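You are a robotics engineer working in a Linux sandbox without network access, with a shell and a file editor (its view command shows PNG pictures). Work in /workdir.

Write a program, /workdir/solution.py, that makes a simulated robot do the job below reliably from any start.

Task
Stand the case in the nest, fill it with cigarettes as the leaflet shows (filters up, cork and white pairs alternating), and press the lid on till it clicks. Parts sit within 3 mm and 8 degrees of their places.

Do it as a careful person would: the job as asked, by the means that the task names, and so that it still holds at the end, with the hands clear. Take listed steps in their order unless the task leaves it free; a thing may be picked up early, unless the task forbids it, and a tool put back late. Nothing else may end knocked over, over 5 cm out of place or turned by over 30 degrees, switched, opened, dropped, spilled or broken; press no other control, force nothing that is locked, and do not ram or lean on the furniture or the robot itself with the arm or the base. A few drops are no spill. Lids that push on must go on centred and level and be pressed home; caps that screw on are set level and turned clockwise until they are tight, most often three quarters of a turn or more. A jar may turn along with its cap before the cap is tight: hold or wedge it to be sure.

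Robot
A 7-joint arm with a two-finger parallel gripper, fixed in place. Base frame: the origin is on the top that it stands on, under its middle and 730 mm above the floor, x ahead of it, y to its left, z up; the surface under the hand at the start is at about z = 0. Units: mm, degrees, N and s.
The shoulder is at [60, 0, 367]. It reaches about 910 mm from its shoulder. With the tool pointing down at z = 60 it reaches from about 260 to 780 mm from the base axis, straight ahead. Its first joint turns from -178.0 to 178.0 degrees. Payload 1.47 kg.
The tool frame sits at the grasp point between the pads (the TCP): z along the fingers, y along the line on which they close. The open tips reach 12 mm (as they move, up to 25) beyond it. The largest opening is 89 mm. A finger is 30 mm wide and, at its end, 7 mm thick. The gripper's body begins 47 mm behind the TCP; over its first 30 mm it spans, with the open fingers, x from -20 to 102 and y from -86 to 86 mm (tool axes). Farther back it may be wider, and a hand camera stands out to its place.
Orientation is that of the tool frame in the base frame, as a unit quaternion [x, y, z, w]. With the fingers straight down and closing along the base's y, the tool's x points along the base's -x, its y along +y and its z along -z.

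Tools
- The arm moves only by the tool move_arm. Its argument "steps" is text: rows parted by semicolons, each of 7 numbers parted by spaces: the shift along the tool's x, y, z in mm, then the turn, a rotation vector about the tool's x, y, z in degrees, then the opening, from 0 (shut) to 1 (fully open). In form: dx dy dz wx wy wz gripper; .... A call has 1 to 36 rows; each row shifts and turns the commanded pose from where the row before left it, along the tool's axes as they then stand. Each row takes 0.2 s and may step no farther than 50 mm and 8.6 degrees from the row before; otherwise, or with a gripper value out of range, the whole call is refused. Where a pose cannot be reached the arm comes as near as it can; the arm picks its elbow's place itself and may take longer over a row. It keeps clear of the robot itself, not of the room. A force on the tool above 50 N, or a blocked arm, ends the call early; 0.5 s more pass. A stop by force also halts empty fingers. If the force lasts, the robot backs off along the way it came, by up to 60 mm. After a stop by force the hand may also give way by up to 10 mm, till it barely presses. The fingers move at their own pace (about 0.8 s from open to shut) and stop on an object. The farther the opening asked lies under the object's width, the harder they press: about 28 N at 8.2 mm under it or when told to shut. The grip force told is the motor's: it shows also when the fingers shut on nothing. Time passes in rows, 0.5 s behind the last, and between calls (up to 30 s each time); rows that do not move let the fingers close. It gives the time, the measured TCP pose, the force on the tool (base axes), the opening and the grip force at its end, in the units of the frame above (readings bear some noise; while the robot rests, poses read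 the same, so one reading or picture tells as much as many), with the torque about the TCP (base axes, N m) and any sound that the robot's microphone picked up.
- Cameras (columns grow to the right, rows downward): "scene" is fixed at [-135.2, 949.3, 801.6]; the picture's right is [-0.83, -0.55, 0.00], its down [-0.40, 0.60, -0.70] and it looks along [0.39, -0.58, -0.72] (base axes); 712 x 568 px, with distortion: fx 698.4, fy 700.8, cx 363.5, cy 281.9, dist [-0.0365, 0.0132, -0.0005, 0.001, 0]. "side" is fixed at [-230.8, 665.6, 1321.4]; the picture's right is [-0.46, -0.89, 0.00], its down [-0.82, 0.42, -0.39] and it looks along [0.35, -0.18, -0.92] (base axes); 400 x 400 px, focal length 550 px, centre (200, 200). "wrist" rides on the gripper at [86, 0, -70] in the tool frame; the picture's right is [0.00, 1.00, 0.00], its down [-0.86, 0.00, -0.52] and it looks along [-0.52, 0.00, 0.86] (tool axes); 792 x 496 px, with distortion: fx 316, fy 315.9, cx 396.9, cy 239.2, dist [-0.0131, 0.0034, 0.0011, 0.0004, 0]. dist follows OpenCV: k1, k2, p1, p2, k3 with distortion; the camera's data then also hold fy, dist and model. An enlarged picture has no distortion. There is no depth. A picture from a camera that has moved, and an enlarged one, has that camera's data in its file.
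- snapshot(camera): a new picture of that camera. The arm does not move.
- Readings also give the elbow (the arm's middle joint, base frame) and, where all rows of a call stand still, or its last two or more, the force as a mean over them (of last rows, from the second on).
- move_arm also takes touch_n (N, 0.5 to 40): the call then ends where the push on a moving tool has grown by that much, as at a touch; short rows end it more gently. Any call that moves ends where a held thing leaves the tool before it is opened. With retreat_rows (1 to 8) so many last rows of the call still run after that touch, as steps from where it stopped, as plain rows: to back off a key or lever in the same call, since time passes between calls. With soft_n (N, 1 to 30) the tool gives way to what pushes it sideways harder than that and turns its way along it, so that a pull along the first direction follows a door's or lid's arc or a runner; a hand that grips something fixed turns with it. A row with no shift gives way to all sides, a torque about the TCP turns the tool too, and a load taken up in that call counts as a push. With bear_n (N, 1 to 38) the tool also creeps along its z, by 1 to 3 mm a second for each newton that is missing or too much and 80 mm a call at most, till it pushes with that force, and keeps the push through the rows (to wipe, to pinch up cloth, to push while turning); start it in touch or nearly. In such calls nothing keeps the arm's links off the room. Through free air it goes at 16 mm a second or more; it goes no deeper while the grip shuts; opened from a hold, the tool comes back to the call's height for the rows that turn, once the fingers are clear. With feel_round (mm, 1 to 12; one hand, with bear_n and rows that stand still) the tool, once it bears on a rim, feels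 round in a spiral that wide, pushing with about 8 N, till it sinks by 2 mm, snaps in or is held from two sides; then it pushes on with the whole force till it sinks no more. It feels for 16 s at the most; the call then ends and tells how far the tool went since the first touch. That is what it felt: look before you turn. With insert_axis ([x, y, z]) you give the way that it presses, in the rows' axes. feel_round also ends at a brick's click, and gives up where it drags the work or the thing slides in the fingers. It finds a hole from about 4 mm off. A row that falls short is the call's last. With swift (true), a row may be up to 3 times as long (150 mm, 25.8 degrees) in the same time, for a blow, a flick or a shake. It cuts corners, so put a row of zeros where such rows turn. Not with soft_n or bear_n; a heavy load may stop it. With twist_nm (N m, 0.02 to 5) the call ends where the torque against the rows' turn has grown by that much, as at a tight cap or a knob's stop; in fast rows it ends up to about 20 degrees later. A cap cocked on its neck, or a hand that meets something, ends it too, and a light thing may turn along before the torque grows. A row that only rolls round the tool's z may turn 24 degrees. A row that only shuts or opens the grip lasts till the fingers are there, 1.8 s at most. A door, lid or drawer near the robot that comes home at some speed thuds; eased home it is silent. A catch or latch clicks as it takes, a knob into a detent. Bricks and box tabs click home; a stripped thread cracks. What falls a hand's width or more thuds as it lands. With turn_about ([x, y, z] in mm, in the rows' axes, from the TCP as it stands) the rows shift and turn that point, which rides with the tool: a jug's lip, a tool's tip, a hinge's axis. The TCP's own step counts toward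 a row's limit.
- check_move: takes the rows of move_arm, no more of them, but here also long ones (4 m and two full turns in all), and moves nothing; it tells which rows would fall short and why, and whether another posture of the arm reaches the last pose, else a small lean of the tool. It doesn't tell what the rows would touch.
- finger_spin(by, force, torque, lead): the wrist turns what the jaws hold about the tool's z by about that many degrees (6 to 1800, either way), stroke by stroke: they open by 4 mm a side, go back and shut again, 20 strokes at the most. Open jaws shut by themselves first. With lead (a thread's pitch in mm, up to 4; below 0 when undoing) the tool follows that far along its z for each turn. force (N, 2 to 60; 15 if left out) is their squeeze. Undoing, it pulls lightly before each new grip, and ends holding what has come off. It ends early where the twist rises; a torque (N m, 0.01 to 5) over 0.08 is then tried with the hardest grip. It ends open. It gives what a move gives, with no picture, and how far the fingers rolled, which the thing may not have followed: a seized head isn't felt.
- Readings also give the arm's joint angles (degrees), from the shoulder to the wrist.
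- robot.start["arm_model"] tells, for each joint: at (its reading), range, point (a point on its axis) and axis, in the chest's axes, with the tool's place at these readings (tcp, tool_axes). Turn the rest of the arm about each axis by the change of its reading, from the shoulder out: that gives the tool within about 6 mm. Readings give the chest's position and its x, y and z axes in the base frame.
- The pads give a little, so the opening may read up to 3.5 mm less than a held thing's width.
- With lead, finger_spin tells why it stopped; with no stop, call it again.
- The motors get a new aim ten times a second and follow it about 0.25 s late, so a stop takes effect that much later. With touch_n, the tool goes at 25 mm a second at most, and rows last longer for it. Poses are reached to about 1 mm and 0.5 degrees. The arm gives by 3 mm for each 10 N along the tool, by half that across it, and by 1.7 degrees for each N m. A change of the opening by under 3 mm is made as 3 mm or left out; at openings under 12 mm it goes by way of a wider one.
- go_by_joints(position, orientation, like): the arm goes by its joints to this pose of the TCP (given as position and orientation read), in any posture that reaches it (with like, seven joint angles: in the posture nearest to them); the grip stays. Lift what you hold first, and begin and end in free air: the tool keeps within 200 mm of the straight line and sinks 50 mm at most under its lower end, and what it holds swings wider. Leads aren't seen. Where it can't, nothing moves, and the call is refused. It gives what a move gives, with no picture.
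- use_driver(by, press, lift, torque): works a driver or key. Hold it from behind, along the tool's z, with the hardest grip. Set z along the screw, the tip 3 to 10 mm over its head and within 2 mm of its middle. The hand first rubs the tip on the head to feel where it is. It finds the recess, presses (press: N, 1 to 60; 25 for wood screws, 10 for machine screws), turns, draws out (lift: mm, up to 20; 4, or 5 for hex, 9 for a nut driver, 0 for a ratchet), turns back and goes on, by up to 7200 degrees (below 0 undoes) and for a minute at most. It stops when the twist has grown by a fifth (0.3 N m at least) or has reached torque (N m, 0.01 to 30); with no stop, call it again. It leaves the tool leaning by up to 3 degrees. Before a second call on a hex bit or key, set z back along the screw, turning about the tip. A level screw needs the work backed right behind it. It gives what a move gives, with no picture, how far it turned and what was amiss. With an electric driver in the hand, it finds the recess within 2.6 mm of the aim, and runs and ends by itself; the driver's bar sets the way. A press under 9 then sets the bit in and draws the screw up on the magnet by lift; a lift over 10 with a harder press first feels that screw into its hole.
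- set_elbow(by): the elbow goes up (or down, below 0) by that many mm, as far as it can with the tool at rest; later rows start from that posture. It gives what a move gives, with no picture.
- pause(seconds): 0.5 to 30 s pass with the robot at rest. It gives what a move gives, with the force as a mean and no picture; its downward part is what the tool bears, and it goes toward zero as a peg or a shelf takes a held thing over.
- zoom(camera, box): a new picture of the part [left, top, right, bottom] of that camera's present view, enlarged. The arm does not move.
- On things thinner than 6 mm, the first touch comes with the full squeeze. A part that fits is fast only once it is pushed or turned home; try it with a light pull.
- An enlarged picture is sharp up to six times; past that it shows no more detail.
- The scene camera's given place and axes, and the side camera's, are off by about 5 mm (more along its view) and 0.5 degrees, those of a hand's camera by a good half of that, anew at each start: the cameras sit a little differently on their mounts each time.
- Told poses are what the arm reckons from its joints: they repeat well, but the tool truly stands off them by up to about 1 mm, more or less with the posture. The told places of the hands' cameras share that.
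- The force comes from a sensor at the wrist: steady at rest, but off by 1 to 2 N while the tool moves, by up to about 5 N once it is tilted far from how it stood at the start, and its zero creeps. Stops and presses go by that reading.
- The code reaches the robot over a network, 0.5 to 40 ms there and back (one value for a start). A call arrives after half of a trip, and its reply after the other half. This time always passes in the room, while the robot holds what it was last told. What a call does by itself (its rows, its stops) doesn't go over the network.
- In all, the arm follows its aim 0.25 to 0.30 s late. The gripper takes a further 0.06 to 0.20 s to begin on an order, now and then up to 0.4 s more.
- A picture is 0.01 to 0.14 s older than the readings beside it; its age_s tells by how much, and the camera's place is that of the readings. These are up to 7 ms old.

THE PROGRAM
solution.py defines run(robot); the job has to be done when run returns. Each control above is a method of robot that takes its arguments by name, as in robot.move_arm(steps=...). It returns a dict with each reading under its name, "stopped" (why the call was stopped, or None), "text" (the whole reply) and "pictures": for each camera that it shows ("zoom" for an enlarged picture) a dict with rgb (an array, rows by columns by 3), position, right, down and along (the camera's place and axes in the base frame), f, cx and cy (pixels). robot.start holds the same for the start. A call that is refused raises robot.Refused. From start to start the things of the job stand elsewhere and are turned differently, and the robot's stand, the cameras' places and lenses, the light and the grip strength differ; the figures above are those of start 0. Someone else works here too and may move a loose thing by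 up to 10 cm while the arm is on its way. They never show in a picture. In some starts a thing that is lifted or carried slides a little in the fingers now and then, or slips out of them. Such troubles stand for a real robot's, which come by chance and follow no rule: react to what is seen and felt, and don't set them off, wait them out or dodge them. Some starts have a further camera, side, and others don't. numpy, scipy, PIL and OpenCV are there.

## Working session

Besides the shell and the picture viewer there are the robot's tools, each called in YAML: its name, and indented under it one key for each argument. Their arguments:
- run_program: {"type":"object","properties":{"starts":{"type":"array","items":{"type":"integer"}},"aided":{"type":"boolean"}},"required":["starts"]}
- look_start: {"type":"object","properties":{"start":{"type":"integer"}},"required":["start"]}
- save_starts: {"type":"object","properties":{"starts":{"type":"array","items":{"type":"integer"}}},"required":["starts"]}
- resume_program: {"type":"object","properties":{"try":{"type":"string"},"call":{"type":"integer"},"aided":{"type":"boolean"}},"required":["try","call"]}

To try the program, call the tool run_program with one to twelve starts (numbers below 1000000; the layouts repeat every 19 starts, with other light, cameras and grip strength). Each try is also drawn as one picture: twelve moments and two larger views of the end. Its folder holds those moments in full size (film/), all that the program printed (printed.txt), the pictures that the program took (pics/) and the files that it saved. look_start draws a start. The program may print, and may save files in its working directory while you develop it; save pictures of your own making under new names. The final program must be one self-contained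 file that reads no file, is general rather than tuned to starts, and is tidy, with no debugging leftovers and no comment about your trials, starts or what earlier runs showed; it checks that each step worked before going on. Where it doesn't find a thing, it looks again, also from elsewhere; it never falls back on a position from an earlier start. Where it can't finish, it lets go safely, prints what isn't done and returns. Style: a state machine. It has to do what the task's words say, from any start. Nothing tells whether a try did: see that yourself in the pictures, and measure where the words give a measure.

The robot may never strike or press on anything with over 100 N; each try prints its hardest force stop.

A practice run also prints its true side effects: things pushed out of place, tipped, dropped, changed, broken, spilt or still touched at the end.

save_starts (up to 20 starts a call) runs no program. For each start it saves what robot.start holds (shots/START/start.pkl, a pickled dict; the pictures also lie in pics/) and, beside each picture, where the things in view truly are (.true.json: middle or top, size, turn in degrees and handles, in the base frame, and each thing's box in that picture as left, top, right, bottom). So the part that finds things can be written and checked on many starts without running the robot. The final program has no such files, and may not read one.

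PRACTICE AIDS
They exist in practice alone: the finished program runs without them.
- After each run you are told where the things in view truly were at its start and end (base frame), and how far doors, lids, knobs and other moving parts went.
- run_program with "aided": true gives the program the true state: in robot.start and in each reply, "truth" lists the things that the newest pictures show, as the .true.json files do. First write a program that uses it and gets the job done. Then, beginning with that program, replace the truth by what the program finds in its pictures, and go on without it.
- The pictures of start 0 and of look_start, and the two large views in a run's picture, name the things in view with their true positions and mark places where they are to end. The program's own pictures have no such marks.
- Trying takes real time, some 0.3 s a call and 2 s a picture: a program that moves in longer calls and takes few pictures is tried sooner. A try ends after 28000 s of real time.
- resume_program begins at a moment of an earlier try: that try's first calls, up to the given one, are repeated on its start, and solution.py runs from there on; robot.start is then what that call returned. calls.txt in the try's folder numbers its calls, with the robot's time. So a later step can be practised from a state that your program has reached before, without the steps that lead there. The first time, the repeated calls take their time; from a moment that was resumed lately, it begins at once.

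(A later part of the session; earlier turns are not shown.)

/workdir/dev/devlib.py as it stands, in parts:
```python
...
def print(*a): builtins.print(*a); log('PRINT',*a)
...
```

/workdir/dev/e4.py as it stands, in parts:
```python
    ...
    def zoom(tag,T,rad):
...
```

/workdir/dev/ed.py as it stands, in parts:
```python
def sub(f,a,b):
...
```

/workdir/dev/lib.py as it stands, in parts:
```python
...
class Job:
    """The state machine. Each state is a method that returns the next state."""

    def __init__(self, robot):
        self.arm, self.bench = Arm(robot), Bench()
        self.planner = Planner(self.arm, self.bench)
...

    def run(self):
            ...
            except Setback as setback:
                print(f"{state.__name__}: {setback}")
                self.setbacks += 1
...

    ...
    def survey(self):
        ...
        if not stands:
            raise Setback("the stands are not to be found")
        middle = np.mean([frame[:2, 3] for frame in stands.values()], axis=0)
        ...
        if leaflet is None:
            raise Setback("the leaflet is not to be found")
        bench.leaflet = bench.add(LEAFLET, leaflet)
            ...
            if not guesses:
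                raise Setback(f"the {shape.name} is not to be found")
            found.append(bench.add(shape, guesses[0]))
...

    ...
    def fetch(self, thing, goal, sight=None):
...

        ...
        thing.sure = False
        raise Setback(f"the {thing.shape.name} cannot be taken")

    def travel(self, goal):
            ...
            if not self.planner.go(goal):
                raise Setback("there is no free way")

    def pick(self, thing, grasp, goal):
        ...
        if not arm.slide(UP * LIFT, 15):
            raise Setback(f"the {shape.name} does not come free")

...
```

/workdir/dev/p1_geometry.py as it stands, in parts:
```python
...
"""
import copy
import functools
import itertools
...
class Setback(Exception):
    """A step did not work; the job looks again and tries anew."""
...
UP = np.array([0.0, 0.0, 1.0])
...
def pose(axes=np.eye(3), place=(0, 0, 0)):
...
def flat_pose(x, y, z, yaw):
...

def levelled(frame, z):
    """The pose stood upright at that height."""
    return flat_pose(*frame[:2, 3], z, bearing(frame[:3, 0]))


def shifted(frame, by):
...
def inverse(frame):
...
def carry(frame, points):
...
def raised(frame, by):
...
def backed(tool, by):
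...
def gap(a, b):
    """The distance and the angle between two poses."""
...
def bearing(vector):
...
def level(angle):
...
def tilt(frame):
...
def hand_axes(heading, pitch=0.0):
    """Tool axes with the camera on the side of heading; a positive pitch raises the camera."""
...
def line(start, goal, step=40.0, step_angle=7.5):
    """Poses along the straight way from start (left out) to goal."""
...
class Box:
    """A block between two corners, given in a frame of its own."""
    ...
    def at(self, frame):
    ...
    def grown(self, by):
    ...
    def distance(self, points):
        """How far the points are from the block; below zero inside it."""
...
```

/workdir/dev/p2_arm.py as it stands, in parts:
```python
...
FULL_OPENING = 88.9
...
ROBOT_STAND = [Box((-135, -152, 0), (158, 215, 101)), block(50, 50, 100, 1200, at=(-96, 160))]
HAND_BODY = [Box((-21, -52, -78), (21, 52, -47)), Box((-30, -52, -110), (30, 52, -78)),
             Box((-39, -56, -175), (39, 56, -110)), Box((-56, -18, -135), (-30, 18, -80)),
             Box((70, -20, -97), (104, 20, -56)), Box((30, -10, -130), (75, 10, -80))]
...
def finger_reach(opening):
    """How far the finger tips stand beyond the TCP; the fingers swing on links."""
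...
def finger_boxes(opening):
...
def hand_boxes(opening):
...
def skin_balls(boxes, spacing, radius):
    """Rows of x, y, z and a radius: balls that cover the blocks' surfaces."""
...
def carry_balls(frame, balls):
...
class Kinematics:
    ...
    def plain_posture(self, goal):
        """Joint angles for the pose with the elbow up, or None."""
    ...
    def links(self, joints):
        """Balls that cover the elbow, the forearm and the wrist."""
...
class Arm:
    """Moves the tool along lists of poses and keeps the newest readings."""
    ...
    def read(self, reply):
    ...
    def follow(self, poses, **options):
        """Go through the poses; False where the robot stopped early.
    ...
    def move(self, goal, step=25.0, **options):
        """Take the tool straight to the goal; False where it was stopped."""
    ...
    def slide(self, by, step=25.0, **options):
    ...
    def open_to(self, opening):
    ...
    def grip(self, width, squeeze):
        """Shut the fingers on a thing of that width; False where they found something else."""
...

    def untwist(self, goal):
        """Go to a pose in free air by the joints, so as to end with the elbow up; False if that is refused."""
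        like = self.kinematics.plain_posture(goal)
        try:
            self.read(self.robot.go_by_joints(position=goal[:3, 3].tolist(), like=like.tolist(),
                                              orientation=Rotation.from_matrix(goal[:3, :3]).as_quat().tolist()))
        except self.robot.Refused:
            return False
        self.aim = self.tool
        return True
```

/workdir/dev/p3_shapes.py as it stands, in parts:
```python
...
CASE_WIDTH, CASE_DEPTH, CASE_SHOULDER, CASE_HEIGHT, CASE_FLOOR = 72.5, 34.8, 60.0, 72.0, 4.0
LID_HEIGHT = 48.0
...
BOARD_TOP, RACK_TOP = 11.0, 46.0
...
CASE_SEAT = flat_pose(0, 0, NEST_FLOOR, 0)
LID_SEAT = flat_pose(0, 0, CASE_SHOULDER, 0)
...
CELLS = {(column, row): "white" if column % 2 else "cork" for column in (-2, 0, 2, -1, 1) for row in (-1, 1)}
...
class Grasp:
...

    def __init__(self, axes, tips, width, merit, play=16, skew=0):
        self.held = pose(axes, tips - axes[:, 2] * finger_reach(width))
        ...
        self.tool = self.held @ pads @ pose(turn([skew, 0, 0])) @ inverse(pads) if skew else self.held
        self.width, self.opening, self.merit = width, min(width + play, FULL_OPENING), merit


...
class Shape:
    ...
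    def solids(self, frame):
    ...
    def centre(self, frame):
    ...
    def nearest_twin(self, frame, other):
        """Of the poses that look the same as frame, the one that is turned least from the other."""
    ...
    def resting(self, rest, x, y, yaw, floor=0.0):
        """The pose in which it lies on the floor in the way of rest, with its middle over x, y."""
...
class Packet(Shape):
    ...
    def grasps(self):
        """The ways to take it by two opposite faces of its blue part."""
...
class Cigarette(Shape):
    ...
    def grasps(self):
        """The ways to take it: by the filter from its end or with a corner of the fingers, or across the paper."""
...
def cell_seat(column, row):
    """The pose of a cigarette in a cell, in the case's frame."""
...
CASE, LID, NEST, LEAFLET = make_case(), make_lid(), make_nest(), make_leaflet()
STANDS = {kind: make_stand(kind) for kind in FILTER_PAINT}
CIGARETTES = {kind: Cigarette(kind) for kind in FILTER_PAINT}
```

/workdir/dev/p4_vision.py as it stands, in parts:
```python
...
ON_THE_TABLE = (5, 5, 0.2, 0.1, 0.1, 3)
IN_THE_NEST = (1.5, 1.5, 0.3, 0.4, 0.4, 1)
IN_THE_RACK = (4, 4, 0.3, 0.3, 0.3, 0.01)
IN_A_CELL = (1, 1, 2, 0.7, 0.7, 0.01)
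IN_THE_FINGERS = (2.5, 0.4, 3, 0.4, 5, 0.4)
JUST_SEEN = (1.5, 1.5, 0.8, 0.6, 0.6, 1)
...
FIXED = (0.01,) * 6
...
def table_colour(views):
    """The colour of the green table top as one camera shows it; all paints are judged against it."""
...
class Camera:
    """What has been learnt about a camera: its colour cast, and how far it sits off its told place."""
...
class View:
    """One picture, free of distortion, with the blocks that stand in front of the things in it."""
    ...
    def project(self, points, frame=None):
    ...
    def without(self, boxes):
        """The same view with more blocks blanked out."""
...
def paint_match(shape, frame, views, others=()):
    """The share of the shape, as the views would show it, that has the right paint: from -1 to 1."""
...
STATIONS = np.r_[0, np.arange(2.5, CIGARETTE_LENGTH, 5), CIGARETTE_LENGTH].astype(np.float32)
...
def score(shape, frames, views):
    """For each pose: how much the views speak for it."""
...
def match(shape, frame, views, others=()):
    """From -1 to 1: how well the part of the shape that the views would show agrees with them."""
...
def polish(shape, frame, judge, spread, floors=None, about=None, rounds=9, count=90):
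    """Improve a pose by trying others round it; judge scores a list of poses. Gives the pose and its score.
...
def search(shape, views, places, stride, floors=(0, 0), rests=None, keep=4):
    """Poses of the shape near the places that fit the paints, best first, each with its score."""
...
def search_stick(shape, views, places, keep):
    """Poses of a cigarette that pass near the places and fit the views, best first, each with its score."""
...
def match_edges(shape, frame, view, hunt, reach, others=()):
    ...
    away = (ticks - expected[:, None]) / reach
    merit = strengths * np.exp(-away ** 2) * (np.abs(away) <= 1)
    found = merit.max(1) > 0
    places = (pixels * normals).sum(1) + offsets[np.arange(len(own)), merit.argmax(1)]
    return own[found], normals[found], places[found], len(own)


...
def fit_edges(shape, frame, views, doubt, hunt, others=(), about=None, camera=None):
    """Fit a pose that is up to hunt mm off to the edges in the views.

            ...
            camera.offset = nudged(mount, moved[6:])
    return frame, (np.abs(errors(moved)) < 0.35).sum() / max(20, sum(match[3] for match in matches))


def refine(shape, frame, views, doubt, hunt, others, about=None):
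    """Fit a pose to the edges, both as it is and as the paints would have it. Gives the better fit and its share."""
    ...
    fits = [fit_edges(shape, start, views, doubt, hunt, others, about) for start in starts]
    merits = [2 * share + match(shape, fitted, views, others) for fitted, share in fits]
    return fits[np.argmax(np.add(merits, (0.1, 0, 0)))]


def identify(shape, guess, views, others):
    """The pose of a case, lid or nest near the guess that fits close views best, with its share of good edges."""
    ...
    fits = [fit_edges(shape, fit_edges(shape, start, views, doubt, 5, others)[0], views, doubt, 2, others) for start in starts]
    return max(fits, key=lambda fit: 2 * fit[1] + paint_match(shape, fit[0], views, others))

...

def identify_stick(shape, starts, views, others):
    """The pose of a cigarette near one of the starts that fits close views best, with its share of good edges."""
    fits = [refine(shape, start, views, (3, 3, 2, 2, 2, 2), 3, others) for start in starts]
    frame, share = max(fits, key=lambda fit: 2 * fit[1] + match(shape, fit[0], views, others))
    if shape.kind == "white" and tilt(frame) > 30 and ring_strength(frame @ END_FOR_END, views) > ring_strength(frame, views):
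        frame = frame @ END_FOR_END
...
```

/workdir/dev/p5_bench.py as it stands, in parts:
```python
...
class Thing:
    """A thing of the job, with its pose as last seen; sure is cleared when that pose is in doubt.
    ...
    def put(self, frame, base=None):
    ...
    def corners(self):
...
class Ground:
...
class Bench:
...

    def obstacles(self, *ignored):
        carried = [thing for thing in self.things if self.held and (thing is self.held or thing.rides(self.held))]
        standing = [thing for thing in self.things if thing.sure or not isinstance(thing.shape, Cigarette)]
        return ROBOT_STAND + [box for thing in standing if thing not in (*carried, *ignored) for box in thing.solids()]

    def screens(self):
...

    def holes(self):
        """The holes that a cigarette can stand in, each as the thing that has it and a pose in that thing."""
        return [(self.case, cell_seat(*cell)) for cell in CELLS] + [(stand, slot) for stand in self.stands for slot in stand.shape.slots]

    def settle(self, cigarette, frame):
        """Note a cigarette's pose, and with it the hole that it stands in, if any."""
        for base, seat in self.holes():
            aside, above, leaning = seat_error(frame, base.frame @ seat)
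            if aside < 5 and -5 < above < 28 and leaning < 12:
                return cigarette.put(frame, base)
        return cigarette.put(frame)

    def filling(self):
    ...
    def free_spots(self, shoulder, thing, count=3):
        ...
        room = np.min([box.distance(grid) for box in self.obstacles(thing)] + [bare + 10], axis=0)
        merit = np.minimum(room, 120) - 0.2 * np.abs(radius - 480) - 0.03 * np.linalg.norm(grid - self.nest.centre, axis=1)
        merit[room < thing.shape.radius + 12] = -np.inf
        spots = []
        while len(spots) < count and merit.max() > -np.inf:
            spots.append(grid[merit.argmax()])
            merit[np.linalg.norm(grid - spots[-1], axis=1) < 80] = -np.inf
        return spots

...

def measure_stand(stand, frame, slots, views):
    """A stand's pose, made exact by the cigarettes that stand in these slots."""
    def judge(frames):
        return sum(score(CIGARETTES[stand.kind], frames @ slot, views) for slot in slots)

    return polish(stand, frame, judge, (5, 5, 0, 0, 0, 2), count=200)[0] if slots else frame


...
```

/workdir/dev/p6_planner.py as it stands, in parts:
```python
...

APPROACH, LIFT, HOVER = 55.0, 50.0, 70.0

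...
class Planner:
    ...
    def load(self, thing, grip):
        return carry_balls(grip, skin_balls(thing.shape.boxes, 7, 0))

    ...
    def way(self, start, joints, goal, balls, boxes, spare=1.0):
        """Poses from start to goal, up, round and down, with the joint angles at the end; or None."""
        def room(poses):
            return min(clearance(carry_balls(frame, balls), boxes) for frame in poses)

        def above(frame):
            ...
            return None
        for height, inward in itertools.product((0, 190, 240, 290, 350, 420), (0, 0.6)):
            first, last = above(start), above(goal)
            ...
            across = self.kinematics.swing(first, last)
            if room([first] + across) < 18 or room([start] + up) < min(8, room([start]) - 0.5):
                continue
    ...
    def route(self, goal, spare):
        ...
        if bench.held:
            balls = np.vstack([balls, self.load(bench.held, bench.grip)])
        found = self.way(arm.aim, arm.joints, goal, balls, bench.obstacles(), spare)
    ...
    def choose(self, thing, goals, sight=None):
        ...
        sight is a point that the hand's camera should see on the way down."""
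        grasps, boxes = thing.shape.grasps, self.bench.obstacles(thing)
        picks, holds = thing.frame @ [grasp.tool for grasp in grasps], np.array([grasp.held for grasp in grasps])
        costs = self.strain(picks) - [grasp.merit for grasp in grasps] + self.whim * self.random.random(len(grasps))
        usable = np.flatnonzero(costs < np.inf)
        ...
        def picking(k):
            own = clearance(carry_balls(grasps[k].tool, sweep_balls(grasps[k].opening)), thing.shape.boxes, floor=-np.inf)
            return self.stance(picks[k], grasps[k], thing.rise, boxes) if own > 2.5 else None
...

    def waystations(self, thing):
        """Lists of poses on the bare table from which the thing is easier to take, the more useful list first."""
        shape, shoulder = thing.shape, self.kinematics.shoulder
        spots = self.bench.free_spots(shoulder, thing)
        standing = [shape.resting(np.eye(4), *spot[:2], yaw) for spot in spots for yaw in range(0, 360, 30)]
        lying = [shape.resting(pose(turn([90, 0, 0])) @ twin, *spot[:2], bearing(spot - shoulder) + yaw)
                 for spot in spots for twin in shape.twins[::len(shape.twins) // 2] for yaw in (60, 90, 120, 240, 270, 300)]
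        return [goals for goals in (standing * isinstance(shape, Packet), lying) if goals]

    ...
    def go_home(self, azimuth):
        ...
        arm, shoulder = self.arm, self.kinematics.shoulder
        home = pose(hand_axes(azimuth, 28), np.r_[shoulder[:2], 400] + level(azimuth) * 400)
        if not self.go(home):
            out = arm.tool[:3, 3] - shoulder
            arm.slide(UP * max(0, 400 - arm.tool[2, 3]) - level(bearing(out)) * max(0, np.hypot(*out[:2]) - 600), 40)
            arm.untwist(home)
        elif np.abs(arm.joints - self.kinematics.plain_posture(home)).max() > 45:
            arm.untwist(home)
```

```bash
cd /workdir/dev; cat > /tmp/e.py <<'EOF'
from ed import sub
sub('p1_geometry.py','''def levelled(frame, z):
    """The pose stood upright at that height."""
    return flat_pose(*frame[:2, 3], z, bearing(frame[:3, 0]))
''','''def levelled(frame, height):
    """The pose stood upright, about the point that lies at that height on its z axis."""
    return flat_pose(*carry(frame, UP * height) - UP * height, bearing(frame[:3, 0]))
''')
sub('p4_vision.py','IN_THE_NEST = (1.5, 1.5, 0.3, 0.4, 0.4, 1)','IN_THE_NEST = (1.5, 1.5, 0.2, 0.01, 0.01, 1)')
sub('p4_vision.py','IN_THE_RACK = (4, 4, 0.3, 0.3, 0.3, 0.01)','IN_THE_RACK = (2, 2, 0.3, 0.3, 0.3, 0.01)')
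sub('p4_vision.py','''def identify_stick(shape, starts, views, others):
    """The pose of a cigarette near one of the starts that fits close views best, with its share of good edges."""
    fits = [refine(shape, start, views, (3, 3, 2, 2, 2, 2), 3, others) for start in starts]
    frame, share = max(fits, key=lambda fit: 2 * fit[1] + match(shape, fit[0], views, others))
''','''def identify_stick(shape, guess, views, others):
    """The pose of a cigarette near the guess that fits close views best, with its share of good edges."""
    frame, share = refine(shape, guess, views, (3, 3, 2, 2, 2, 2), 3, others)
''')
sub('p4_vision.py','''    merits = [2 * share + match(shape, fitted, views, others) for fitted, share in fits]
    return fits[np.argmax(np.add(merits, (0.1, 0, 0)))]
''','''    return fits[np.argmax(np.add([merit(shape, fit, views, others) for fit in fits], (0.1, 0, 0)))]
''')
sub('p4_vision.py','''def refine(shape,''','''def merit(shape, fit, views, others):
    """How good a fit is, which is a pose and its share of good edges: 3 at the most."""
    return 2 * fit[1] + match(shape, fit[0], views, others)


def refine(shape,''')
sub('p4_vision.py','return max(fits, key=lambda fit: 2 * fit[1] + paint_match(shape, fit[0], views, others))','return max(fits, key=lambda fit: merit(shape, fit, views, others))')
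sub('p4_vision.py','''        merit = strengths * np.exp''','''        merit = strengths * np.exp''') if 0 else None
s=open('p4_vision.py').read()
s=s.replace('''    merit = strengths * np.exp(-away ** 2) * (np.abs(away) <= 1)
    found = merit.max(1) > 0
    places = (pixels * normals).sum(1) + offsets[np.arange(len(own)), merit.argmax(1)]''','''    pull = strengths * np.exp(-away ** 2) * (np.abs(away) <= 1)
    found = pull.max(1) > 0
    places = (pixels * normals).sum(1) + offsets[np.arange(len(own)), pull.argmax(1)]''').replace('sum(match[3] for match in matches)','sum(tried for *_, tried in matches)')
open('p4_vision.py','w').write(s)

# bench
sub('p5_bench.py','''    def obstacles(self, *ignored):
        carried = [thing for thing in self.things if self.held and (thing is self.held or thing.rides(self.held))]
        standing = [thing for thing in self.things if thing.sure or not isinstance(thing.shape, Cigarette)]
        return ROBOT_STAND + [box for thing in standing if thing not in (*carried, *ignored) for box in thing.solids()]
''','''    def pack(self, thing):
        """The thing with all that moves along with it."""
        return [other for other in self.things if thing and (other is thing or other.rides(thing))]

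    def bulk(self, thing):
        """The blocks of the thing's pack, in its own frame."""
        return [box.at(inverse(thing.frame)) for other in self.pack(thing) for box in other.solids()]

    def obstacles(self, *ignored):
        standing = [thing for thing in self.things if thing.sure or not isinstance(thing.shape, Cigarette)]
        ignored = [*ignored, *self.pack(self.held)]
        return ROBOT_STAND + [box for thing in standing if thing not in ignored for box in thing.solids()]
''')
sub('p5_bench.py','''    def holes(self):
        """The holes that a cigarette can stand in, each as the thing that has it and a pose in that thing."""
        return [(self.case, cell_seat(*cell)) for cell in CELLS] + [(stand, slot) for stand in self.stands for slot in stand.shape.slots]

    def settle(self, cigarette, frame):
        """Note a cigarette's pose, and with it the hole that it stands in, if any."""
        for base, seat in self.holes():
            aside, above, leaning = seat_error(frame, base.frame @ seat)
            if aside < 5 and -5 < above < 28 and leaning < 12:
                return cigarette.put(frame, base)
        return cigarette.put(frame)
''','''    def seats(self, thing):
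        """The free places that the thing can sit in, each as the thing that has it and as a pose."""
        seats = {CASE: [(self.nest, CASE_SEAT)], LID: [(self.case, LID_SEAT)]}.get(thing.shape, [])
        if isinstance(thing.shape, Cigarette):
            seats = [(self.case, cell_seat(*cell)) for cell in CELLS]
            seats += [(stand, slot) for stand in self.stands for slot in stand.shape.slots]
        seats = [(base, base.frame @ seat) for base, seat in seats]
        return [(base, seat) for base, seat in seats
                if all(gap(seat, other.frame)[0] > 6 for other in self.rivals(thing))]

    def settle(self, thing, frame):
        """Note where a thing has been seen, and with that what it sits in."""
        thing.put(frame)
        thing.sure = True
        for base, seat in self.seats(thing):
            aside, above, leaning = seat_error(frame, seat)
            if aside < 5 and -5 < above < 28 and leaning < 12:
                thing.put(frame, base)
        if thing is self.case and self.sits(thing, 5):
            thing.frame = levelled(frame, CASE_HEIGHT)

    def sits(self, thing, within):
        """Whether the case or the lid is level in its seat, and less than within above it."""
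        errors = [seat_error(thing.frame, seat) for base, seat in self.seats(thing) if base is thing.base]
        return any(above < within and leaning < 5 for _, above, leaning in errors)
''')
sub('p5_bench.py','''        merit = np.minimum(room, 120) - 0.2 * np.abs(radius - 480) - 0.03 * np.linalg.norm(grid - self.nest.centre, axis=1)
        merit[room < thing.shape.radius + 12] = -np.inf
        spots = []
        while len(spots) < count and merit.max() > -np.inf:
            spots.append(grid[merit.argmax()])
            merit[np.linalg.norm(grid - spots[-1], axis=1) < 80] = -np.inf
''','''        worth = np.minimum(room, 120) - 0.2 * np.abs(radius - 480) - 0.03 * np.linalg.norm(grid - self.nest.centre, axis=1)
        worth[room < thing.shape.radius + 12] = -np.inf
        spots = []
        while len(spots) < count and worth.max() > -np.inf:
            spots.append(grid[worth.argmax()])
            worth[np.linalg.norm(grid - spots[-1], axis=1) < 80] = -np.inf
''')
sub('p5_bench.py','''def measure_stand(stand, frame, slots, views):
    """A stand's pose, made exact by the cigarettes that stand in these slots."""
    def judge(frames):
        return sum(score(CIGARETTES[stand.kind], frames @ slot, views) for slot in slots)

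    return polish(stand, frame, judge, (5, 5, 0, 0, 0, 2), count=200)[0] if slots else frame
''','''def identify_stand(shape, guess, slots, views):
    """The pose of a stand near the guess, made exact by the cigarettes that it has in these slots."""
    def judge(frames):
        return sum(score(CIGARETTES[shape.kind], frames @ slot, views) for slot in slots)

    frame = shape.nearest_twin(search(shape, views, [guess[:2, 3]], 10, keep=2)[0][0], guess)
    return polish(shape, frame, judge, (5, 5, 0, 0, 0, 2), count=200)[0] if slots else frame
''')
s=open('p3_shapes.py').read()
s=s.replace('def __init__(self, axes, tips, width, merit, play=16, skew=0)','def __init__(self, axes, tips, width, worth, play=16, skew=0)').replace('self.merit = width, min(width + play, FULL_OPENING), merit','self.worth = width, min(width + play, FULL_OPENING), worth').replace('merit','worth')
open('p3_shapes.py','w').write(s)

# planner
sub('p6_planner.py','APPROACH, LIFT, HOVER = 55.0, 50.0, 70.0','APPROACH, HOVER, TALLEST = 55.0, 70.0, 112.0')
sub('p6_planner.py','return carry_balls(grip, skin_balls(thing.shape.boxes, 7, 0))','return carry_balls(grip, skin_balls(self.bench.bulk(thing), 7, 0))')
sub('p6_planner.py','''        def room(poses):
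            return min(clearance(carry_balls(frame, balls), boxes) for frame in poses)
''','''        def room(poses, floor=0.0):
            return min(clearance(carry_balls(frame, balls), boxes, floor=floor) for frame in poses)
''')
sub('p6_planner.py','(0, 190, 240, 290, 350, 420), (0, 0.6)):','(0, 190, 240, 290, 350, 420), (0, 0.6, -0.6)):')
sub('p6_planner.py','''            if room([first] + across) < 18 or room([start] + up) < min(8, room([start]) - 0.5):''','''            if room([first] + across, TALLEST * (len(across) > 2)) < 18 or room([start] + up) < min(8, room([start]) - 0.5):''')
sub('p6_planner.py','self.load(bench.held, bench.grip)','self.load(bench.held, bench.held.local)')
sub('p6_planner.py','''        grasps, boxes = thing.shape.grasps, self.bench.obstacles(thing)
''','''        grasps, bulk, boxes = thing.shape.grasps, self.bench.bulk(thing), self.bench.obstacles(*self.bench.pack(thing))
''')
sub('p6_planner.py','grasp.merit for','grasp.worth for')
sub('p6_planner.py','sweep_balls(grasps[k].opening)), thing.shape.boxes, floor=-np.inf)','sweep_balls(grasps[k].opening)), bulk, floor=-np.inf)')
sub('p6_planner.py','''    def waystations(self, thing):
        """Lists of poses on the bare table from which the thing is easier to take, the more useful list first."""
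        shape, shoulder = thing.shape, self.kinematics.shoulder
        spots = self.bench.free_spots(shoulder, thing)
        standing = [shape.resting(np.eye(4), *spot[:2], yaw) for spot in spots for yaw in range(0, 360, 30)]
''','''    def placing(self, goals, grasp):
        """The best of the goals that the held thing can be brought to; or None."""
        tools = np.array(goals) @ inverse(self.bench.held.local)
        costs = self.strain(tools)
        for k in np.argsort(costs)[:np.isfinite(costs).sum()]:
            if self.stance(tools[k], grasp, HOVER, self.bench.obstacles()) and self.route(raised(tools[k], HOVER), 1):
                return goals[k]
        return None

    def waystations(self, thing):
        """Lists of poses where the thing can be set down to be taken anew, the more useful list first."""
        shape, shoulder = thing.shape, self.kinematics.shoulder
        spots = self.bench.free_spots(shoulder, thing)
        if isinstance(shape, Cigarette):
            standing = [seat @ twin for base, seat in self.bench.seats(thing) for twin in shape.twins[::2] if base in self.bench.stands]
        else:
            standing = [shape.resting(np.eye(4), *spot[:2], yaw) for spot in spots for yaw in range(0, 360, 30)]
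''')
sub('p6_planner.py','for goals in (standing * isinstance(shape, Packet), lying) if goals]','for goals in (standing, lying) if goals]')
sub('p6_planner.py','''        home = pose(hand_axes(azimuth, 28), np.r_[shoulder[:2], 400] + level(azimuth) * 400)
        if not self.go(home):
            out = arm.tool[:3, 3] - shoulder
            arm.slide(UP * max(0, 400 - arm.tool[2, 3]) - level(bearing(out)) * max(0, np.hypot(*out[:2]) - 600), 40)
            arm.untwist(home)
        elif np.abs(arm.joints - self.kinematics.plain_posture(home)).max() > 45:
            arm.untwist(home)''','''        homes = [pose(hand_axes(azimuth, 28), np.r_[shoulder[:2], 400] + level(azimuth) * radius) for radius in (400, 470, 540)]
        home = next((home for home in homes if self.go(home)), None)
        if home is None:
            out = arm.tool[:3, 3] - shoulder
            arm.slide(UP * max(0, 400 - arm.tool[2, 3]) - level(bearing(out)) * max(0, np.hypot(*out[:2]) - 600), 40)
            arm.untwist(homes[0])
        else:
            arm.untwist(home, 45)
''')
sub('p2_arm.py','''    def untwist(self, goal):
        """Go to a pose in free air by the joints, so as to end with the elbow up; False if that is refused."""
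        like = self.kinematics.plain_posture(goal)
        try:
            self.read(self.robot.go_by_joints(position=goal[:3, 3].tolist(), like=like.tolist(),
                                              orientation=Rotation.from_matrix(goal[:3, :3]).as_quat().tolist()))
        except self.robot.Refused:
            return False
        self.aim = self.tool
        return True
''','''    def untwist(self, goal, slack=0):
        """Go by the joints to a pose in free air and end with the elbow up, unless they are within slack of that."""
        like = self.kinematics.plain_posture(goal)
        if like is None or np.abs(self.joints - like).max() < slack:
            return
        with contextlib.suppress(self.robot.Refused):
            self.read(self.robot.go_by_joints(position=goal[:3, 3].tolist(), like=like.tolist(),
                                              orientation=Rotation.from_matrix(goal[:3, :3]).as_quat().tolist()))
            self.aim = self.tool
''')
sub('p1_geometry.py','import copy\n','import contextlib\nimport copy\n')
EOF
python /tmp/e.py 2>&1 || PYTHONPATH=. python /tmp/e.py
cat > p7_eyes.py <<'EOF'


# ---------------------------------------------------------------- looking


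class Eyes:
    """Takes pictures, and keeps the poses of the things on the bench up to date."""

    def __init__(self, robot, arm, bench, planner):
        self.robot, self.arm, self.bench, self.planner = robot, arm, bench, planner
        self.cameras = {"wrist": Camera(), "scene": Camera()}
        self.lenses = {name: View(robot.start["pictures"][name], camera) for name, camera in self.cameras.items()}
        self.mount = inverse(arm.tool) @ self.lenses["wrist"].told

    def view(self, name, picture):
        arm = self.arm
        hand = hand_boxes(arm.width) if name == "scene" else finger_boxes(arm.width) + HAND_BODY[:1]
        blinds = [box.at(arm.tool) for box in hand]
        if name == "scene":
            blinds += [Box(ball[:3] - 0.8 * ball[3], ball[:3] + 0.8 * ball[3]) for ball in arm.kinematics.links(arm.joints)]
        return View(picture, self.cameras[name], blinds)

    def past_load(self, view):
        """The view with what the fingers hold blanked out."""
        return view.without([box.grown(1.5) for thing in self.bench.pack(self.bench.held) for box in thing.solids()])

    def wide(self, name="wrist"):
        return self.past_load(self.view(name, self.robot.snapshot(camera=name)["pictures"][name]))

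    def close(self, points, margin, name="wrist"):
        """An enlarged view of the points, with margin mm round them."""
        lens = self.lenses[name]
        eye = self.arm.tool @ self.mount @ lens.camera.offset if name == "wrist" else lens.frame
        pixels = lens.project(points, eye)
        border = margin * lens.focal / np.linalg.norm(points.mean(0) - eye[:3, 3])
        size = lens.size * np.clip(((np.ptp(pixels, axis=0) + 2 * border) / lens.size).max(), 1 / 6, 1)
        corner = np.clip((pixels.min(0) + pixels.max(0) - size) / 2, 0, lens.size - size)
        reply = self.robot.zoom(camera=name, box=[int(value) for value in (*corner, *(corner + size))])
        return self.view(name, reply["pictures"]["zoom"])

    def visit(self, target, distance, count, turns=(-50, 50, 0, -100, 100), pitch=0):
        """Stop at up to count places from which the hand's camera sees the target."""
        held = self.bench.held
        if held:
            distance += carry(held.local, held.shape.corners)[:, 2].max()
        if self.arm.joints[6] < 0:
            turns = [-angle for angle in turns]
        if self.planner.whim:
            turns = turns + self.planner.random.uniform(-40, 40) * np.ones(len(turns))
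        for tools in self.planner.viewpoints(target, distance, turns, pitch):
            if count and any(self.planner.go(tool, spare=22) for tool in tools):
                count -= 1
                yield

    def scan(self, target):
        """Wide views of the table round the target."""
        return [self.wide() for _ in self.visit(np.r_[target[:2], 30], 290, 2, (-45, 45, 0, -90, 90))]

    def study(self, thing, margin):
        """Enlarged views of the place where the thing is thought to be."""
        top = max(other.corners[:, 2].max() for other in self.bench.pack(thing))
        stops = self.visit(thing.centre, max(150, top + 100) - thing.centre[2], 2)
        return [self.past_load(self.close(thing.corners, margin)) for _ in stops]

    def survey(self, azimuth):
        """Wide views of the whole work place, from which the cameras' colours are learnt too."""
        views = []
        for angle in (-35, 0, 35):
            self.planner.go_home(azimuth + angle)
            views.append(self.wide())
        self.cameras["wrist"].table = table_colour(views)
        views.append(self.wide("scene"))
        self.cameras["scene"].table = table_colour(views[-1:])
        return views

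    def calibrate(self):
        """Measure the nest from all sides, and with it how the hand's camera really sits."""
        nest, camera = self.bench.nest, self.cameras["wrist"]
        views = [self.close(nest.corners, 14) for _ in self.visit(nest.centre, 125, 3, (-110, 0, 110, -60, 60))]
        views += [self.close(nest.corners, 14) for _ in self.visit(nest.centre, 110, 2, (-60, 60, 0, -120, 120), pitch=22)]
        if len(views) < 3:
            raise Setback("the nest cannot be seen from enough sides")
        camera.offset = np.eye(4)
        frame = search(NEST, views, [nest.centre[:2]], 6, keep=1)[0][0]
        frame, share = fit_edges(NEST, frame, views, ON_THE_TABLE, 8, camera=camera)
        if share < 0.75 or match(NEST, frame, views) < 0.5:
            camera.offset = np.eye(4)
            raise Setback("the nest is not where it was seen")
        nest.frame = frame
        self.calibrate_scene()

    def calibrate_scene(self):
        """Shift the scene camera so that it sees the nest where the hand's camera does."""
        nest, camera = self.bench.nest, self.cameras["scene"]
        view = self.close(nest.corners, 35, "scene")
        seen = search(NEST, [view], [nest.centre[:2]], 9, keep=1)[0][0]
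        camera.offset = inverse(view.told) @ shifted(view.frame, nest.centre - NEST.centre(seen))
        fit_edges(NEST, nest.frame, [view], FIXED, 5, camera=camera)
        camera.doubt = (1, 1, 1, 0.03, 0.03, 0.1)

    def measure_stand(self, stand):
        views = self.scan(stand.centre)
        slots = [thing.local for thing in self.bench.cigarettes if thing.base is stand and thing.sure]
        frame = identify_stand(stand.shape, stand.frame, slots, views) if views else None
        return frame if views and match(stand.shape, frame, views, self.bench.obstacles(stand)) > 0.42 else None

    def measure_block(self, thing):
        """The pose of the nest, the case or the lid. The last two look alike, so a poor fit is tried for the other."""
        bench, shape, views = self.bench, thing.shape, self.study(thing, 28)
        if not views:
            return None
        double = {CASE: bench.lid, LID: bench.case}.get(shape)
        others = bench.obstacles(thing, *[double] * bool(double and not double.sure))
        frame, share = fit = identify(shape, thing.frame, views, others)
        if double and not double.sure and share < 0.7:
            rival = identify(double.shape, frame, views, others)
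            if merit(double.shape, rival, views, others) > max(1.7, merit(shape, fit, views, others)):
                bench.settle(double, rival[0])
                return None
        return shape.nearest_twin(frame, thing.frame) if share > 0.5 and match(shape, frame, views, others) > 0.45 else None

    def measure_cigarette(self, thing):
        """The pose of a cigarette that stands in a hole near by, or lies or leans there."""
        bench, shape, views = self.bench, thing.shape, self.study(thing, 45)
        if not views:
            return None
        others, taken = bench.obstacles(thing), [box for other in bench.rivals(thing) for box in other.solids()]
        holes = [seat for _, seat in bench.seats(thing) if np.linalg.norm(seat[:2, 3] - thing.centre[:2]) < 70]
        guesses = [thing.frame] + sorted(holes, key=lambda seat: -match(shape, seat, views, others))[:2]
        masked = [view.without([box.grown(2) for box in taken]) for view in views]
        guesses += [frame for frame, _ in search_stick(shape, masked, [thing.centre], keep=1)]
        fits = [identify_stick(shape, guess, views, others) for guess in guesses]
        fits = [(frame, share) for frame, share in fits if share > 0.5 and match(shape, frame, views, others) > 0.25
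                and all(box.distance(carry(frame, STATIONS[:, None] * UP)).mean() > 3 for box in taken)]
        return max(fits, key=lambda fit: merit(shape, fit, views, others))[0] if fits else None

    def examine(self, thing, guess):
        """Look closely at the place of the guess; True if the thing is there."""
        before, thing.frame = thing.frame, guess
        measure = self.measure_block
        if isinstance(thing.shape, Cigarette) or thing in self.bench.stands:
            measure = self.measure_stand if thing in self.bench.stands else self.measure_cigarette
        frame = measure(thing)
        if frame is None:
            thing.frame = before
        else:
            self.bench.settle(thing, frame)
        return frame is not None

    def locate(self, thing):
        """Measure the thing's pose: where it was last seen, else where its base has gone, else near by, else anywhere."""
        bench, thing.sure = self.bench, False
        if self.examine(thing, thing.frame):
            return
        if thing.base:
            before = thing.frame
            self.locate(thing.base)
            if gap(before, thing.frame)[0] > 5 and self.examine(thing, thing.frame):
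                return
        near, middle = thing.centre, bench.nest.centre
        everywhere = [stand.centre for stand in bench.stands] + [middle]
        for targets, area in (([near], (*near[:2], 220)), (everywhere, (*middle[:2], 600))):
            views = [view for target in targets for view in self.scan(target)] + [self.wide("scene")]
            for guess in bench.suggestions(thing, views, area)[:3]:
                if self.examine(thing, thing.shape.nearest_twin(guess, thing.frame)):
                    return
        raise Setback(f"the {thing.shape.name} is not to be found")

    def update(self, *things):
        """Locate those of the things that are in doubt."""
        for thing in things:
            if not thing.sure:
                self.locate(thing)

    def confirm(self, thing, view, doubt, hunt):
        """Refine the pose of a thing that should be in the view; a setback if it is not there."""
        views, others = [self.past_load(view)], self.bench.obstacles(thing)
        frame, share = refine(thing.shape, thing.frame, views, doubt, hunt, others)
        thing.sure = share > 0.45 and match(thing.shape, frame, views, others) > 0.1
        if not thing.sure:
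            raise Setback(f"the {thing.shape.name} is not where it was seen")
        thing.frame = frame

    def compare(self, target):
        """Measure how the held thing sits in the fingers, and where the target under it is, if there is one."""
        bench, thing = self.bench, self.bench.held
        points = np.vstack([thing.corners] + ([target.solids()[-1].corners()] if target else []))
        views = [self.close(points, 8)]
        if target:
            self.confirm(target, views[0], IN_THE_NEST if target.base else ON_THE_TABLE, 2.5)
            scene = self.close(points, 10, "scene")
            camera, before = scene.camera, scene.camera.offset
            if fit_edges(target.shape, target.frame, [self.past_load(scene)], FIXED, 2.5, bench.obstacles(target), camera=camera)[1] > 0.55:
                views.append(scene)
            else:
                camera.offset = before
        frame, share = refine(thing.shape, thing.frame, views, IN_THE_FINGERS, 5, bench.obstacles(), backed(self.arm.tool, -15))
        if share < 0.45:
            raise Setback(f"the {thing.shape.name} cannot be made out in the fingers")
        thing.frame = frame
EOF
cat > p8_job.py <<'EOF'


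# ---------------------------------------------------------------- the job

PATIENCE = 14
PRESS_FORCES = (12, 18, 24, 31, 38)


class Errand:
    """A thing that is to go to a seat: a pose in the target, or in the base frame if there is no target.

    It is lined up at each of the heights over the seat, has to get within enough of the seat,
    and may fall by as much as drop if the fingers have no room to go lower."""

    def __init__(self, thing, target, seat, heights, enough, drop=0, sight=None):
        self.thing, self.target, self.seat, self.sight = thing, target, seat, sight
        self.heights, self.enough, self.drop = heights, enough, drop
        self.grasp, self.failures = None, 0

    @classmethod
    def aside(cls, thing, goal):
        """The errand of setting a thing down on the table, or a cigarette into a rack."""
        depth = (RACK_TOP - BOARD_TOP) * (isinstance(thing.shape, Cigarette) and tilt(goal) < 45)
        return cls(thing, None, goal, [depth + 20], depth / 2 + 5)

    def over(self, height):
        return raised(self.target.frame @ self.seat if self.target else self.seat, height)

    def tool_over(self, height):
        return self.over(height) @ inverse(self.thing.local)

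    def goals(self):
        return [self.over(self.drop) @ twin for twin in self.thing.shape.twins]

    def adopt(self, goal):
        """Of the seat's twins, settle on the one that goes with this goal."""
        self.seat = self.seat @ inverse(self.over(self.drop)) @ goal


class Job:
    """The state machine. Each state is a method that returns the next state.

    survey > calibrate > seat_case > fill > cover > press > finish. seat_case, fill and cover check their step and,
    as long as it is not done, go by fetch and deliver back to seat_case. A setback in any state leads to recover."""

    def __init__(self, robot):
        self.robot, self.arm, self.bench = robot, Arm(robot), Bench()
        self.planner = Planner(self.arm, self.bench)
        self.eyes = Eyes(robot, self.arm, self.bench, self.planner)
        self.errand, self.calibrated = None, False
        self.progress = self.tries = self.presses = 0

    def run(self):
        state = self.survey
        while state:
            try:
                state = state()
            except (Setback, self.robot.Refused) as setback:
                print(f"{state.__name__}: {setback}")
                self.tries += 1
                state = self.recover
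            if self.tries > PATIENCE:
                state = self.give_up()

    def note_progress(self, steps):
        if steps > self.progress:
            self.progress, self.tries, self.planner.whim = steps, 0, 0

    # ---- states

    def survey(self):
        """Find all things roughly."""
        bench, eyes, scene = self.bench, self.eyes, self.eyes.lenses["scene"].frame
        watched = scene[:3, 3] - scene[:3, 2] * scene[2, 3] / scene[2, 2]
        bench.things = []
        self.arm.open_to(FULL_OPENING)
        views = eyes.survey(bearing(watched - self.arm.kinematics.shoulder) + 20 * np.sin(2.0 * self.tries))
        stands = find_stands(views, (*watched[:2], 800))
        if not stands:
            raise Setback("the stands are not to be found")
        middle = np.mean([frame[:2, 3] for frame in stands.values()], axis=0)
        leaflet = find_leaflet(views, (*middle, 450))
        if leaflet is None:
            raise Setback("the leaflet is not to be found")
        bench.leaflet = bench.add(LEAFLET, leaflet)
        bench.stands = [bench.add(STANDS[kind], frame) for kind, frame in stands.items()]
        bench.cigarettes = [bench.add(CIGARETTES[stand.shape.kind], stand.frame @ slot, stand)
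                            for stand in bench.stands for slot in stand.shape.slots]
        for stand in bench.stands:
            views += eyes.scan(stand.centre)
        found = []
        for shape in (NEST, CASE, LID):
            guesses = bench.suggestions(Thing(shape, None), views, (*middle, 550))
            if not guesses:
                raise Setback(f"the {shape.name} is not to be found")
            found.append(bench.add(shape, guesses[0]))
        bench.nest, bench.case, bench.lid = found
        bench.ground = Ground(views, bench.obstacles())
        return self.calibrate

    def calibrate(self):
        """Learn how the cameras sit, then measure the things that the hand will come near."""
        bench = self.bench
        self.eyes.calibrate()
        bench.case.sure = bench.lid.sure = False
        for thing in (*bench.stands, bench.lid):
            self.eyes.locate(thing)
        self.calibrated = True
        return self.seat_case

    def seat_case(self):
        bench = self.bench
        self.eyes.update(bench.nest, bench.case)
        if bench.sits(bench.case, 5):
            return self.fill
        self.errand = Errand(bench.case, bench.nest, CASE_SEAT, [58, 33], 10)
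        return self.fetch

    def fill(self):
        bench, shoulder = self.bench, self.arm.kinematics.shoulder
        self.eyes.update(*bench.stands, *bench.cigarettes)
        filling = bench.filling()
        self.note_progress(1 + len(filling))
        empty = [cell for cell in CELLS if cell not in filling]
        if not empty or bench.lid.base is bench.case:
            return self.cover
        mouths = {cell: carry(bench.case.frame @ cell_seat(*cell), UP * (CASE_HEIGHT - CASE_FLOOR + 1))
                  for cell in empty if cell[0] == empty[0][0]}
        cell = min(mouths, key=lambda cell: np.linalg.norm(mouths[cell] - shoulder))
        spare = [thing for thing in bench.cigarettes if thing.shape.kind == CELLS[cell] and thing not in filling.values()]
        cigarette = min(spare, key=lambda thing: (thing.base in bench.stands, np.linalg.norm(thing.centre - shoulder)))
        self.errand = Errand(cigarette, bench.case, cell_seat(*cell), [114, 76], 54, drop=41, sight=mouths[cell])
        return self.fetch

    def cover(self):
        bench = self.bench
        self.eyes.locate(bench.lid)
        if bench.sits(bench.lid, 3.5) and (self.arm.clicks or self.presses > 2):
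            return self.finish
        if bench.sits(bench.lid, 7) and self.presses <= 2:
            return self.press
        self.arm.clicks = self.presses = 0
        self.errand = Errand(bench.lid, bench.case, LID_SEAT, [80, 54], 9)
        return self.fetch

    def press(self):
        """Press on the middle of the lid with the shut fingers, harder and harder till it clicks."""
        arm, lid = self.arm, self.bench.lid
        above = carry(lid.frame, UP * LID_HEIGHT) + UP * (finger_reach(0) + 15)
        tools = [pose(hand_axes(bearing(lid.frame[:3, 0]) + angle), above) for angle in range(0, 360, 90)]
        arm.open_to(0)
        self.travel(*sorted(tools[::2], key=self.planner.strain), *tools[1::2])
        if arm.slide(-UP * 22, 2.5, touch_n=4):
            raise Setback("the fingers did not meet the lid")
        self.presses += 1
        for force in PRESS_FORCES:
            arm.follow([arm.aim] * 8, bear_n=force)
            if arm.clicks:
                break
        arm.slide(UP * 60)
        arm.open_to(FULL_OPENING)
        return self.cover

    def finish(self):
        self.arm.slide(UP * 60)
        self.report()

    def fetch(self):
        """Pick up the errand's thing. If no grasp serves for its seat, it is to be set down in a handier way first."""
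        errand, thing = self.errand, self.errand.thing
        self.tries += 1
        plan = self.planner.choose(thing, errand.goals(), errand.sight)
        if plan:
            errand.adopt(plan[1])
        else:
            plan = next(filter(None, (self.planner.choose(thing, goals) for goals in self.planner.waystations(thing))), None)
            if not plan:
                thing.sure = False
                raise Setback(f"the {thing.shape.name} cannot be taken")
            errand = self.errand = Errand.aside(thing, plan[1])
        errand.grasp = plan[0]
        self.pick(thing, errand.grasp)
        return self.deliver

    def deliver(self):
        """Bring the held thing into its seat and let go."""
        bench, errand, thing = self.bench, self.errand, self.errand.thing
        self.lower()
        self.let_go()
        if errand.target is bench.case and isinstance(thing.shape, Cigarette):
            thing.put(errand.over(0), bench.case)
            self.eyes.confirm(thing, self.eyes.close(np.vstack([thing.corners[1::2], bench.case.solids()[-1].corners()]), 8), IN_A_CELL, 2)
        return self.seat_case

    def recover(self):
        """Get the hand clear and go on from what the setback has left."""
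        arm, bench, errand, thing = self.arm, self.bench, self.errand, self.bench.held
        self.planner.whim += 2
        if thing and not arm.holding:
            thing.put(raised(thing.frame, -thing.corners[:, 2].min()))
            bench.held, thing.sure = None, False
        arm.slide(UP * np.clip(280 - arm.tool[2, 3], 0, 60), 15)
        if not bench.held:
            return self.seat_case if self.calibrated else self.survey
        errand.failures += 1
        if errand.target and errand.failures <= 2:
            self.eyes.update(errand.target)
            goal = self.planner.placing(errand.goals(), errand.grasp)
            if goal is not None and (errand.target is bench.nest or bench.sits(bench.case, 5)):
                errand.adopt(goal)
                return self.deliver
        return self.park

    def park(self):
        """Set the held thing down, to begin with it anew."""
        errand, thing = self.errand, self.errand.thing
        for goals in self.planner.waystations(thing) if errand.failures <= 4 else ():
            goal = self.planner.placing(goals, errand.grasp)
            if goal is not None:
                self.errand = Errand.aside(thing, goal)
                self.errand.grasp, self.errand.failures = errand.grasp, errand.failures
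                return self.deliver
        self.arm.slide(-UP * thing.corners[:, 2].min(), 4, touch_n=3)
        self.let_go()
        return self.seat_case

    def give_up(self):
        """Let go of what is held, as gently as can be, and get the hand clear."""
        for step in (self.park, self.lower, self.let_go):
            if self.bench.held:
                with contextlib.suppress(Setback, self.robot.Refused):
                    step()
        with contextlib.suppress(Setback, self.robot.Refused):
            self.arm.slide(UP * 60)
        self.report()

    def report(self):
        """Print what is not done."""
        bench, undone = self.bench, []
        if not (self.calibrated and bench.sits(bench.case, 5)):
            undone.append("the case is not in the nest")
        missing = len(CELLS) - (len(bench.filling()) if self.calibrated else 0)
        if missing:
            undone.append(f"{missing} of the cells have no cigarette of their kind")
        if not (self.calibrated and bench.sits(bench.lid, 3.5) and self.arm.clicks):
            undone.append("the lid has not clicked home")
        print("Not done: " + "; ".join(undone) if undone else "Done: the case is filled and shut.")

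    # ---- handling

    def travel(self, *goals):
        """Go to the first of the goals to which there is a free way."""
        if not any(map(self.planner.go, goals)):
            self.planner.go_home(bearing(self.arm.tool[:3, 3] - self.arm.kinematics.shoulder))
            if not any(map(self.planner.go, goals)):
                raise Setback("there is no free way")

    def pick(self, thing, grasp):
        arm, bench, shape, rise = self.arm, self.bench, thing.shape, thing.rise
        arm.opening = grasp.opening
        self.travel(backed(thing.frame @ grasp.tool, APPROACH))
        self.eyes.confirm(thing, self.eyes.close(thing.corners, 16), IN_THE_RACK if thing.base in bench.stands else JUST_SEEN, 4)
        tool = thing.frame @ grasp.tool
        lined_up = backed(tool, APPROACH - 12)
        arm.follow(line(arm.aim, lined_up, 5) + line(lined_up, tool, 5), touch_n=5)
        arrived = gap(arm.tool, tool)[0] < 3.5
        if not (arrived and arm.grip(grasp.width, shape.squeeze)):
            thing.sure = False
            self.withdraw(grasp)
            raise Setback(f"the fingers {'missed' if arrived else 'met something on their way to'} the {shape.name}")
        across = arm.tool[:3, 1]
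        thing.put(shifted(tool, across * (across @ (arm.tool - tool)[:3, 3])) @ inverse(grasp.held), arm)
        bench.held = thing
        if not arm.slide(UP * rise, 15):
            raise Setback(f"the {shape.name} does not come free")

    def lower(self):
        """Line the held thing up over its seat, and lower it till it touches or the fingers have no more room."""
        arm, errand = self.arm, self.errand
        self.travel(errand.tool_over(errand.heights[0]))
        for offset in (0, 1.8, -1.8, 3.2, -3.2):
            for height in errand.heights[-1 if offset else 0:]:
                self.line_up(height)
            boxes, balls = self.bench.obstacles(), sweep_balls(errand.grasp.opening, errand.grasp.width)
            ends = range(-1, errand.drop + 1, 2)
            end = next((end for end in ends if clearance(carry_balls(errand.tool_over(end), balls), boxes) > 4), ends[-1])
            aside = offset * level(bearing(np.cross(arm.tool[:3, 1], UP)))
            start, inside, last = (shifted(errand.tool_over(z), aside) for z in (height, height - 16, end))
            arm.follow([start] + line(start, inside, 2) + line(inside, last, 5), touch_n=4)
            if arm.tool[2, 3] - errand.tool_over(0)[2, 3] < errand.enough:
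                return
            arm.slide(UP * (start[2, 3] - arm.tool[2, 3]), 10)
        raise Setback(f"the {errand.thing.shape.name} does not go in")

    def line_up(self, height):
        """Bring the held thing to that height over its seat, and look till it is seen to be there."""
        arm, errand = self.arm, self.errand
        for _ in range(4):
            expected = errand.tool_over(height)
            free = arm.move(expected, 5, touch_n=3)
            if not free:
                arm.slide(UP * 10)
            self.eyes.compare(errand.target)
            if free and gap(expected, errand.tool_over(height))[0] < 3:
                arm.move(errand.tool_over(height))
                return
        raise Setback(f"the {errand.thing.shape.name} cannot be lined up")

    def let_go(self):
        thing, self.bench.held = self.bench.held, None
        thing.put(thing.frame)
        thing.sure = False
        self.withdraw(self.errand.grasp)

    def withdraw(self, grasp):
        self.arm.open_to(grasp.opening)
        self.arm.slide(-self.arm.tool[:3, 2] * APPROACH)


def run(robot):
    Job(robot).run()
EOF
cat ed.py
```

```text
Traceback (most recent call last):
  File "/tmp/e.py", line 1, in <module>
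    from ed import sub
ModuleNotFoundError: No module named 'ed'
def sub(f,a,b):
    s=open(f).read(); assert a in s,(f,a); open(f,'w').write(s.replace(a,b))
def cut(f,a,b,new):
    s=open(f).read(); i=s.index(a); j=s.index(b,i) if b else len(s); open(f,'w').write(s[:i]+new+s[j:])
```

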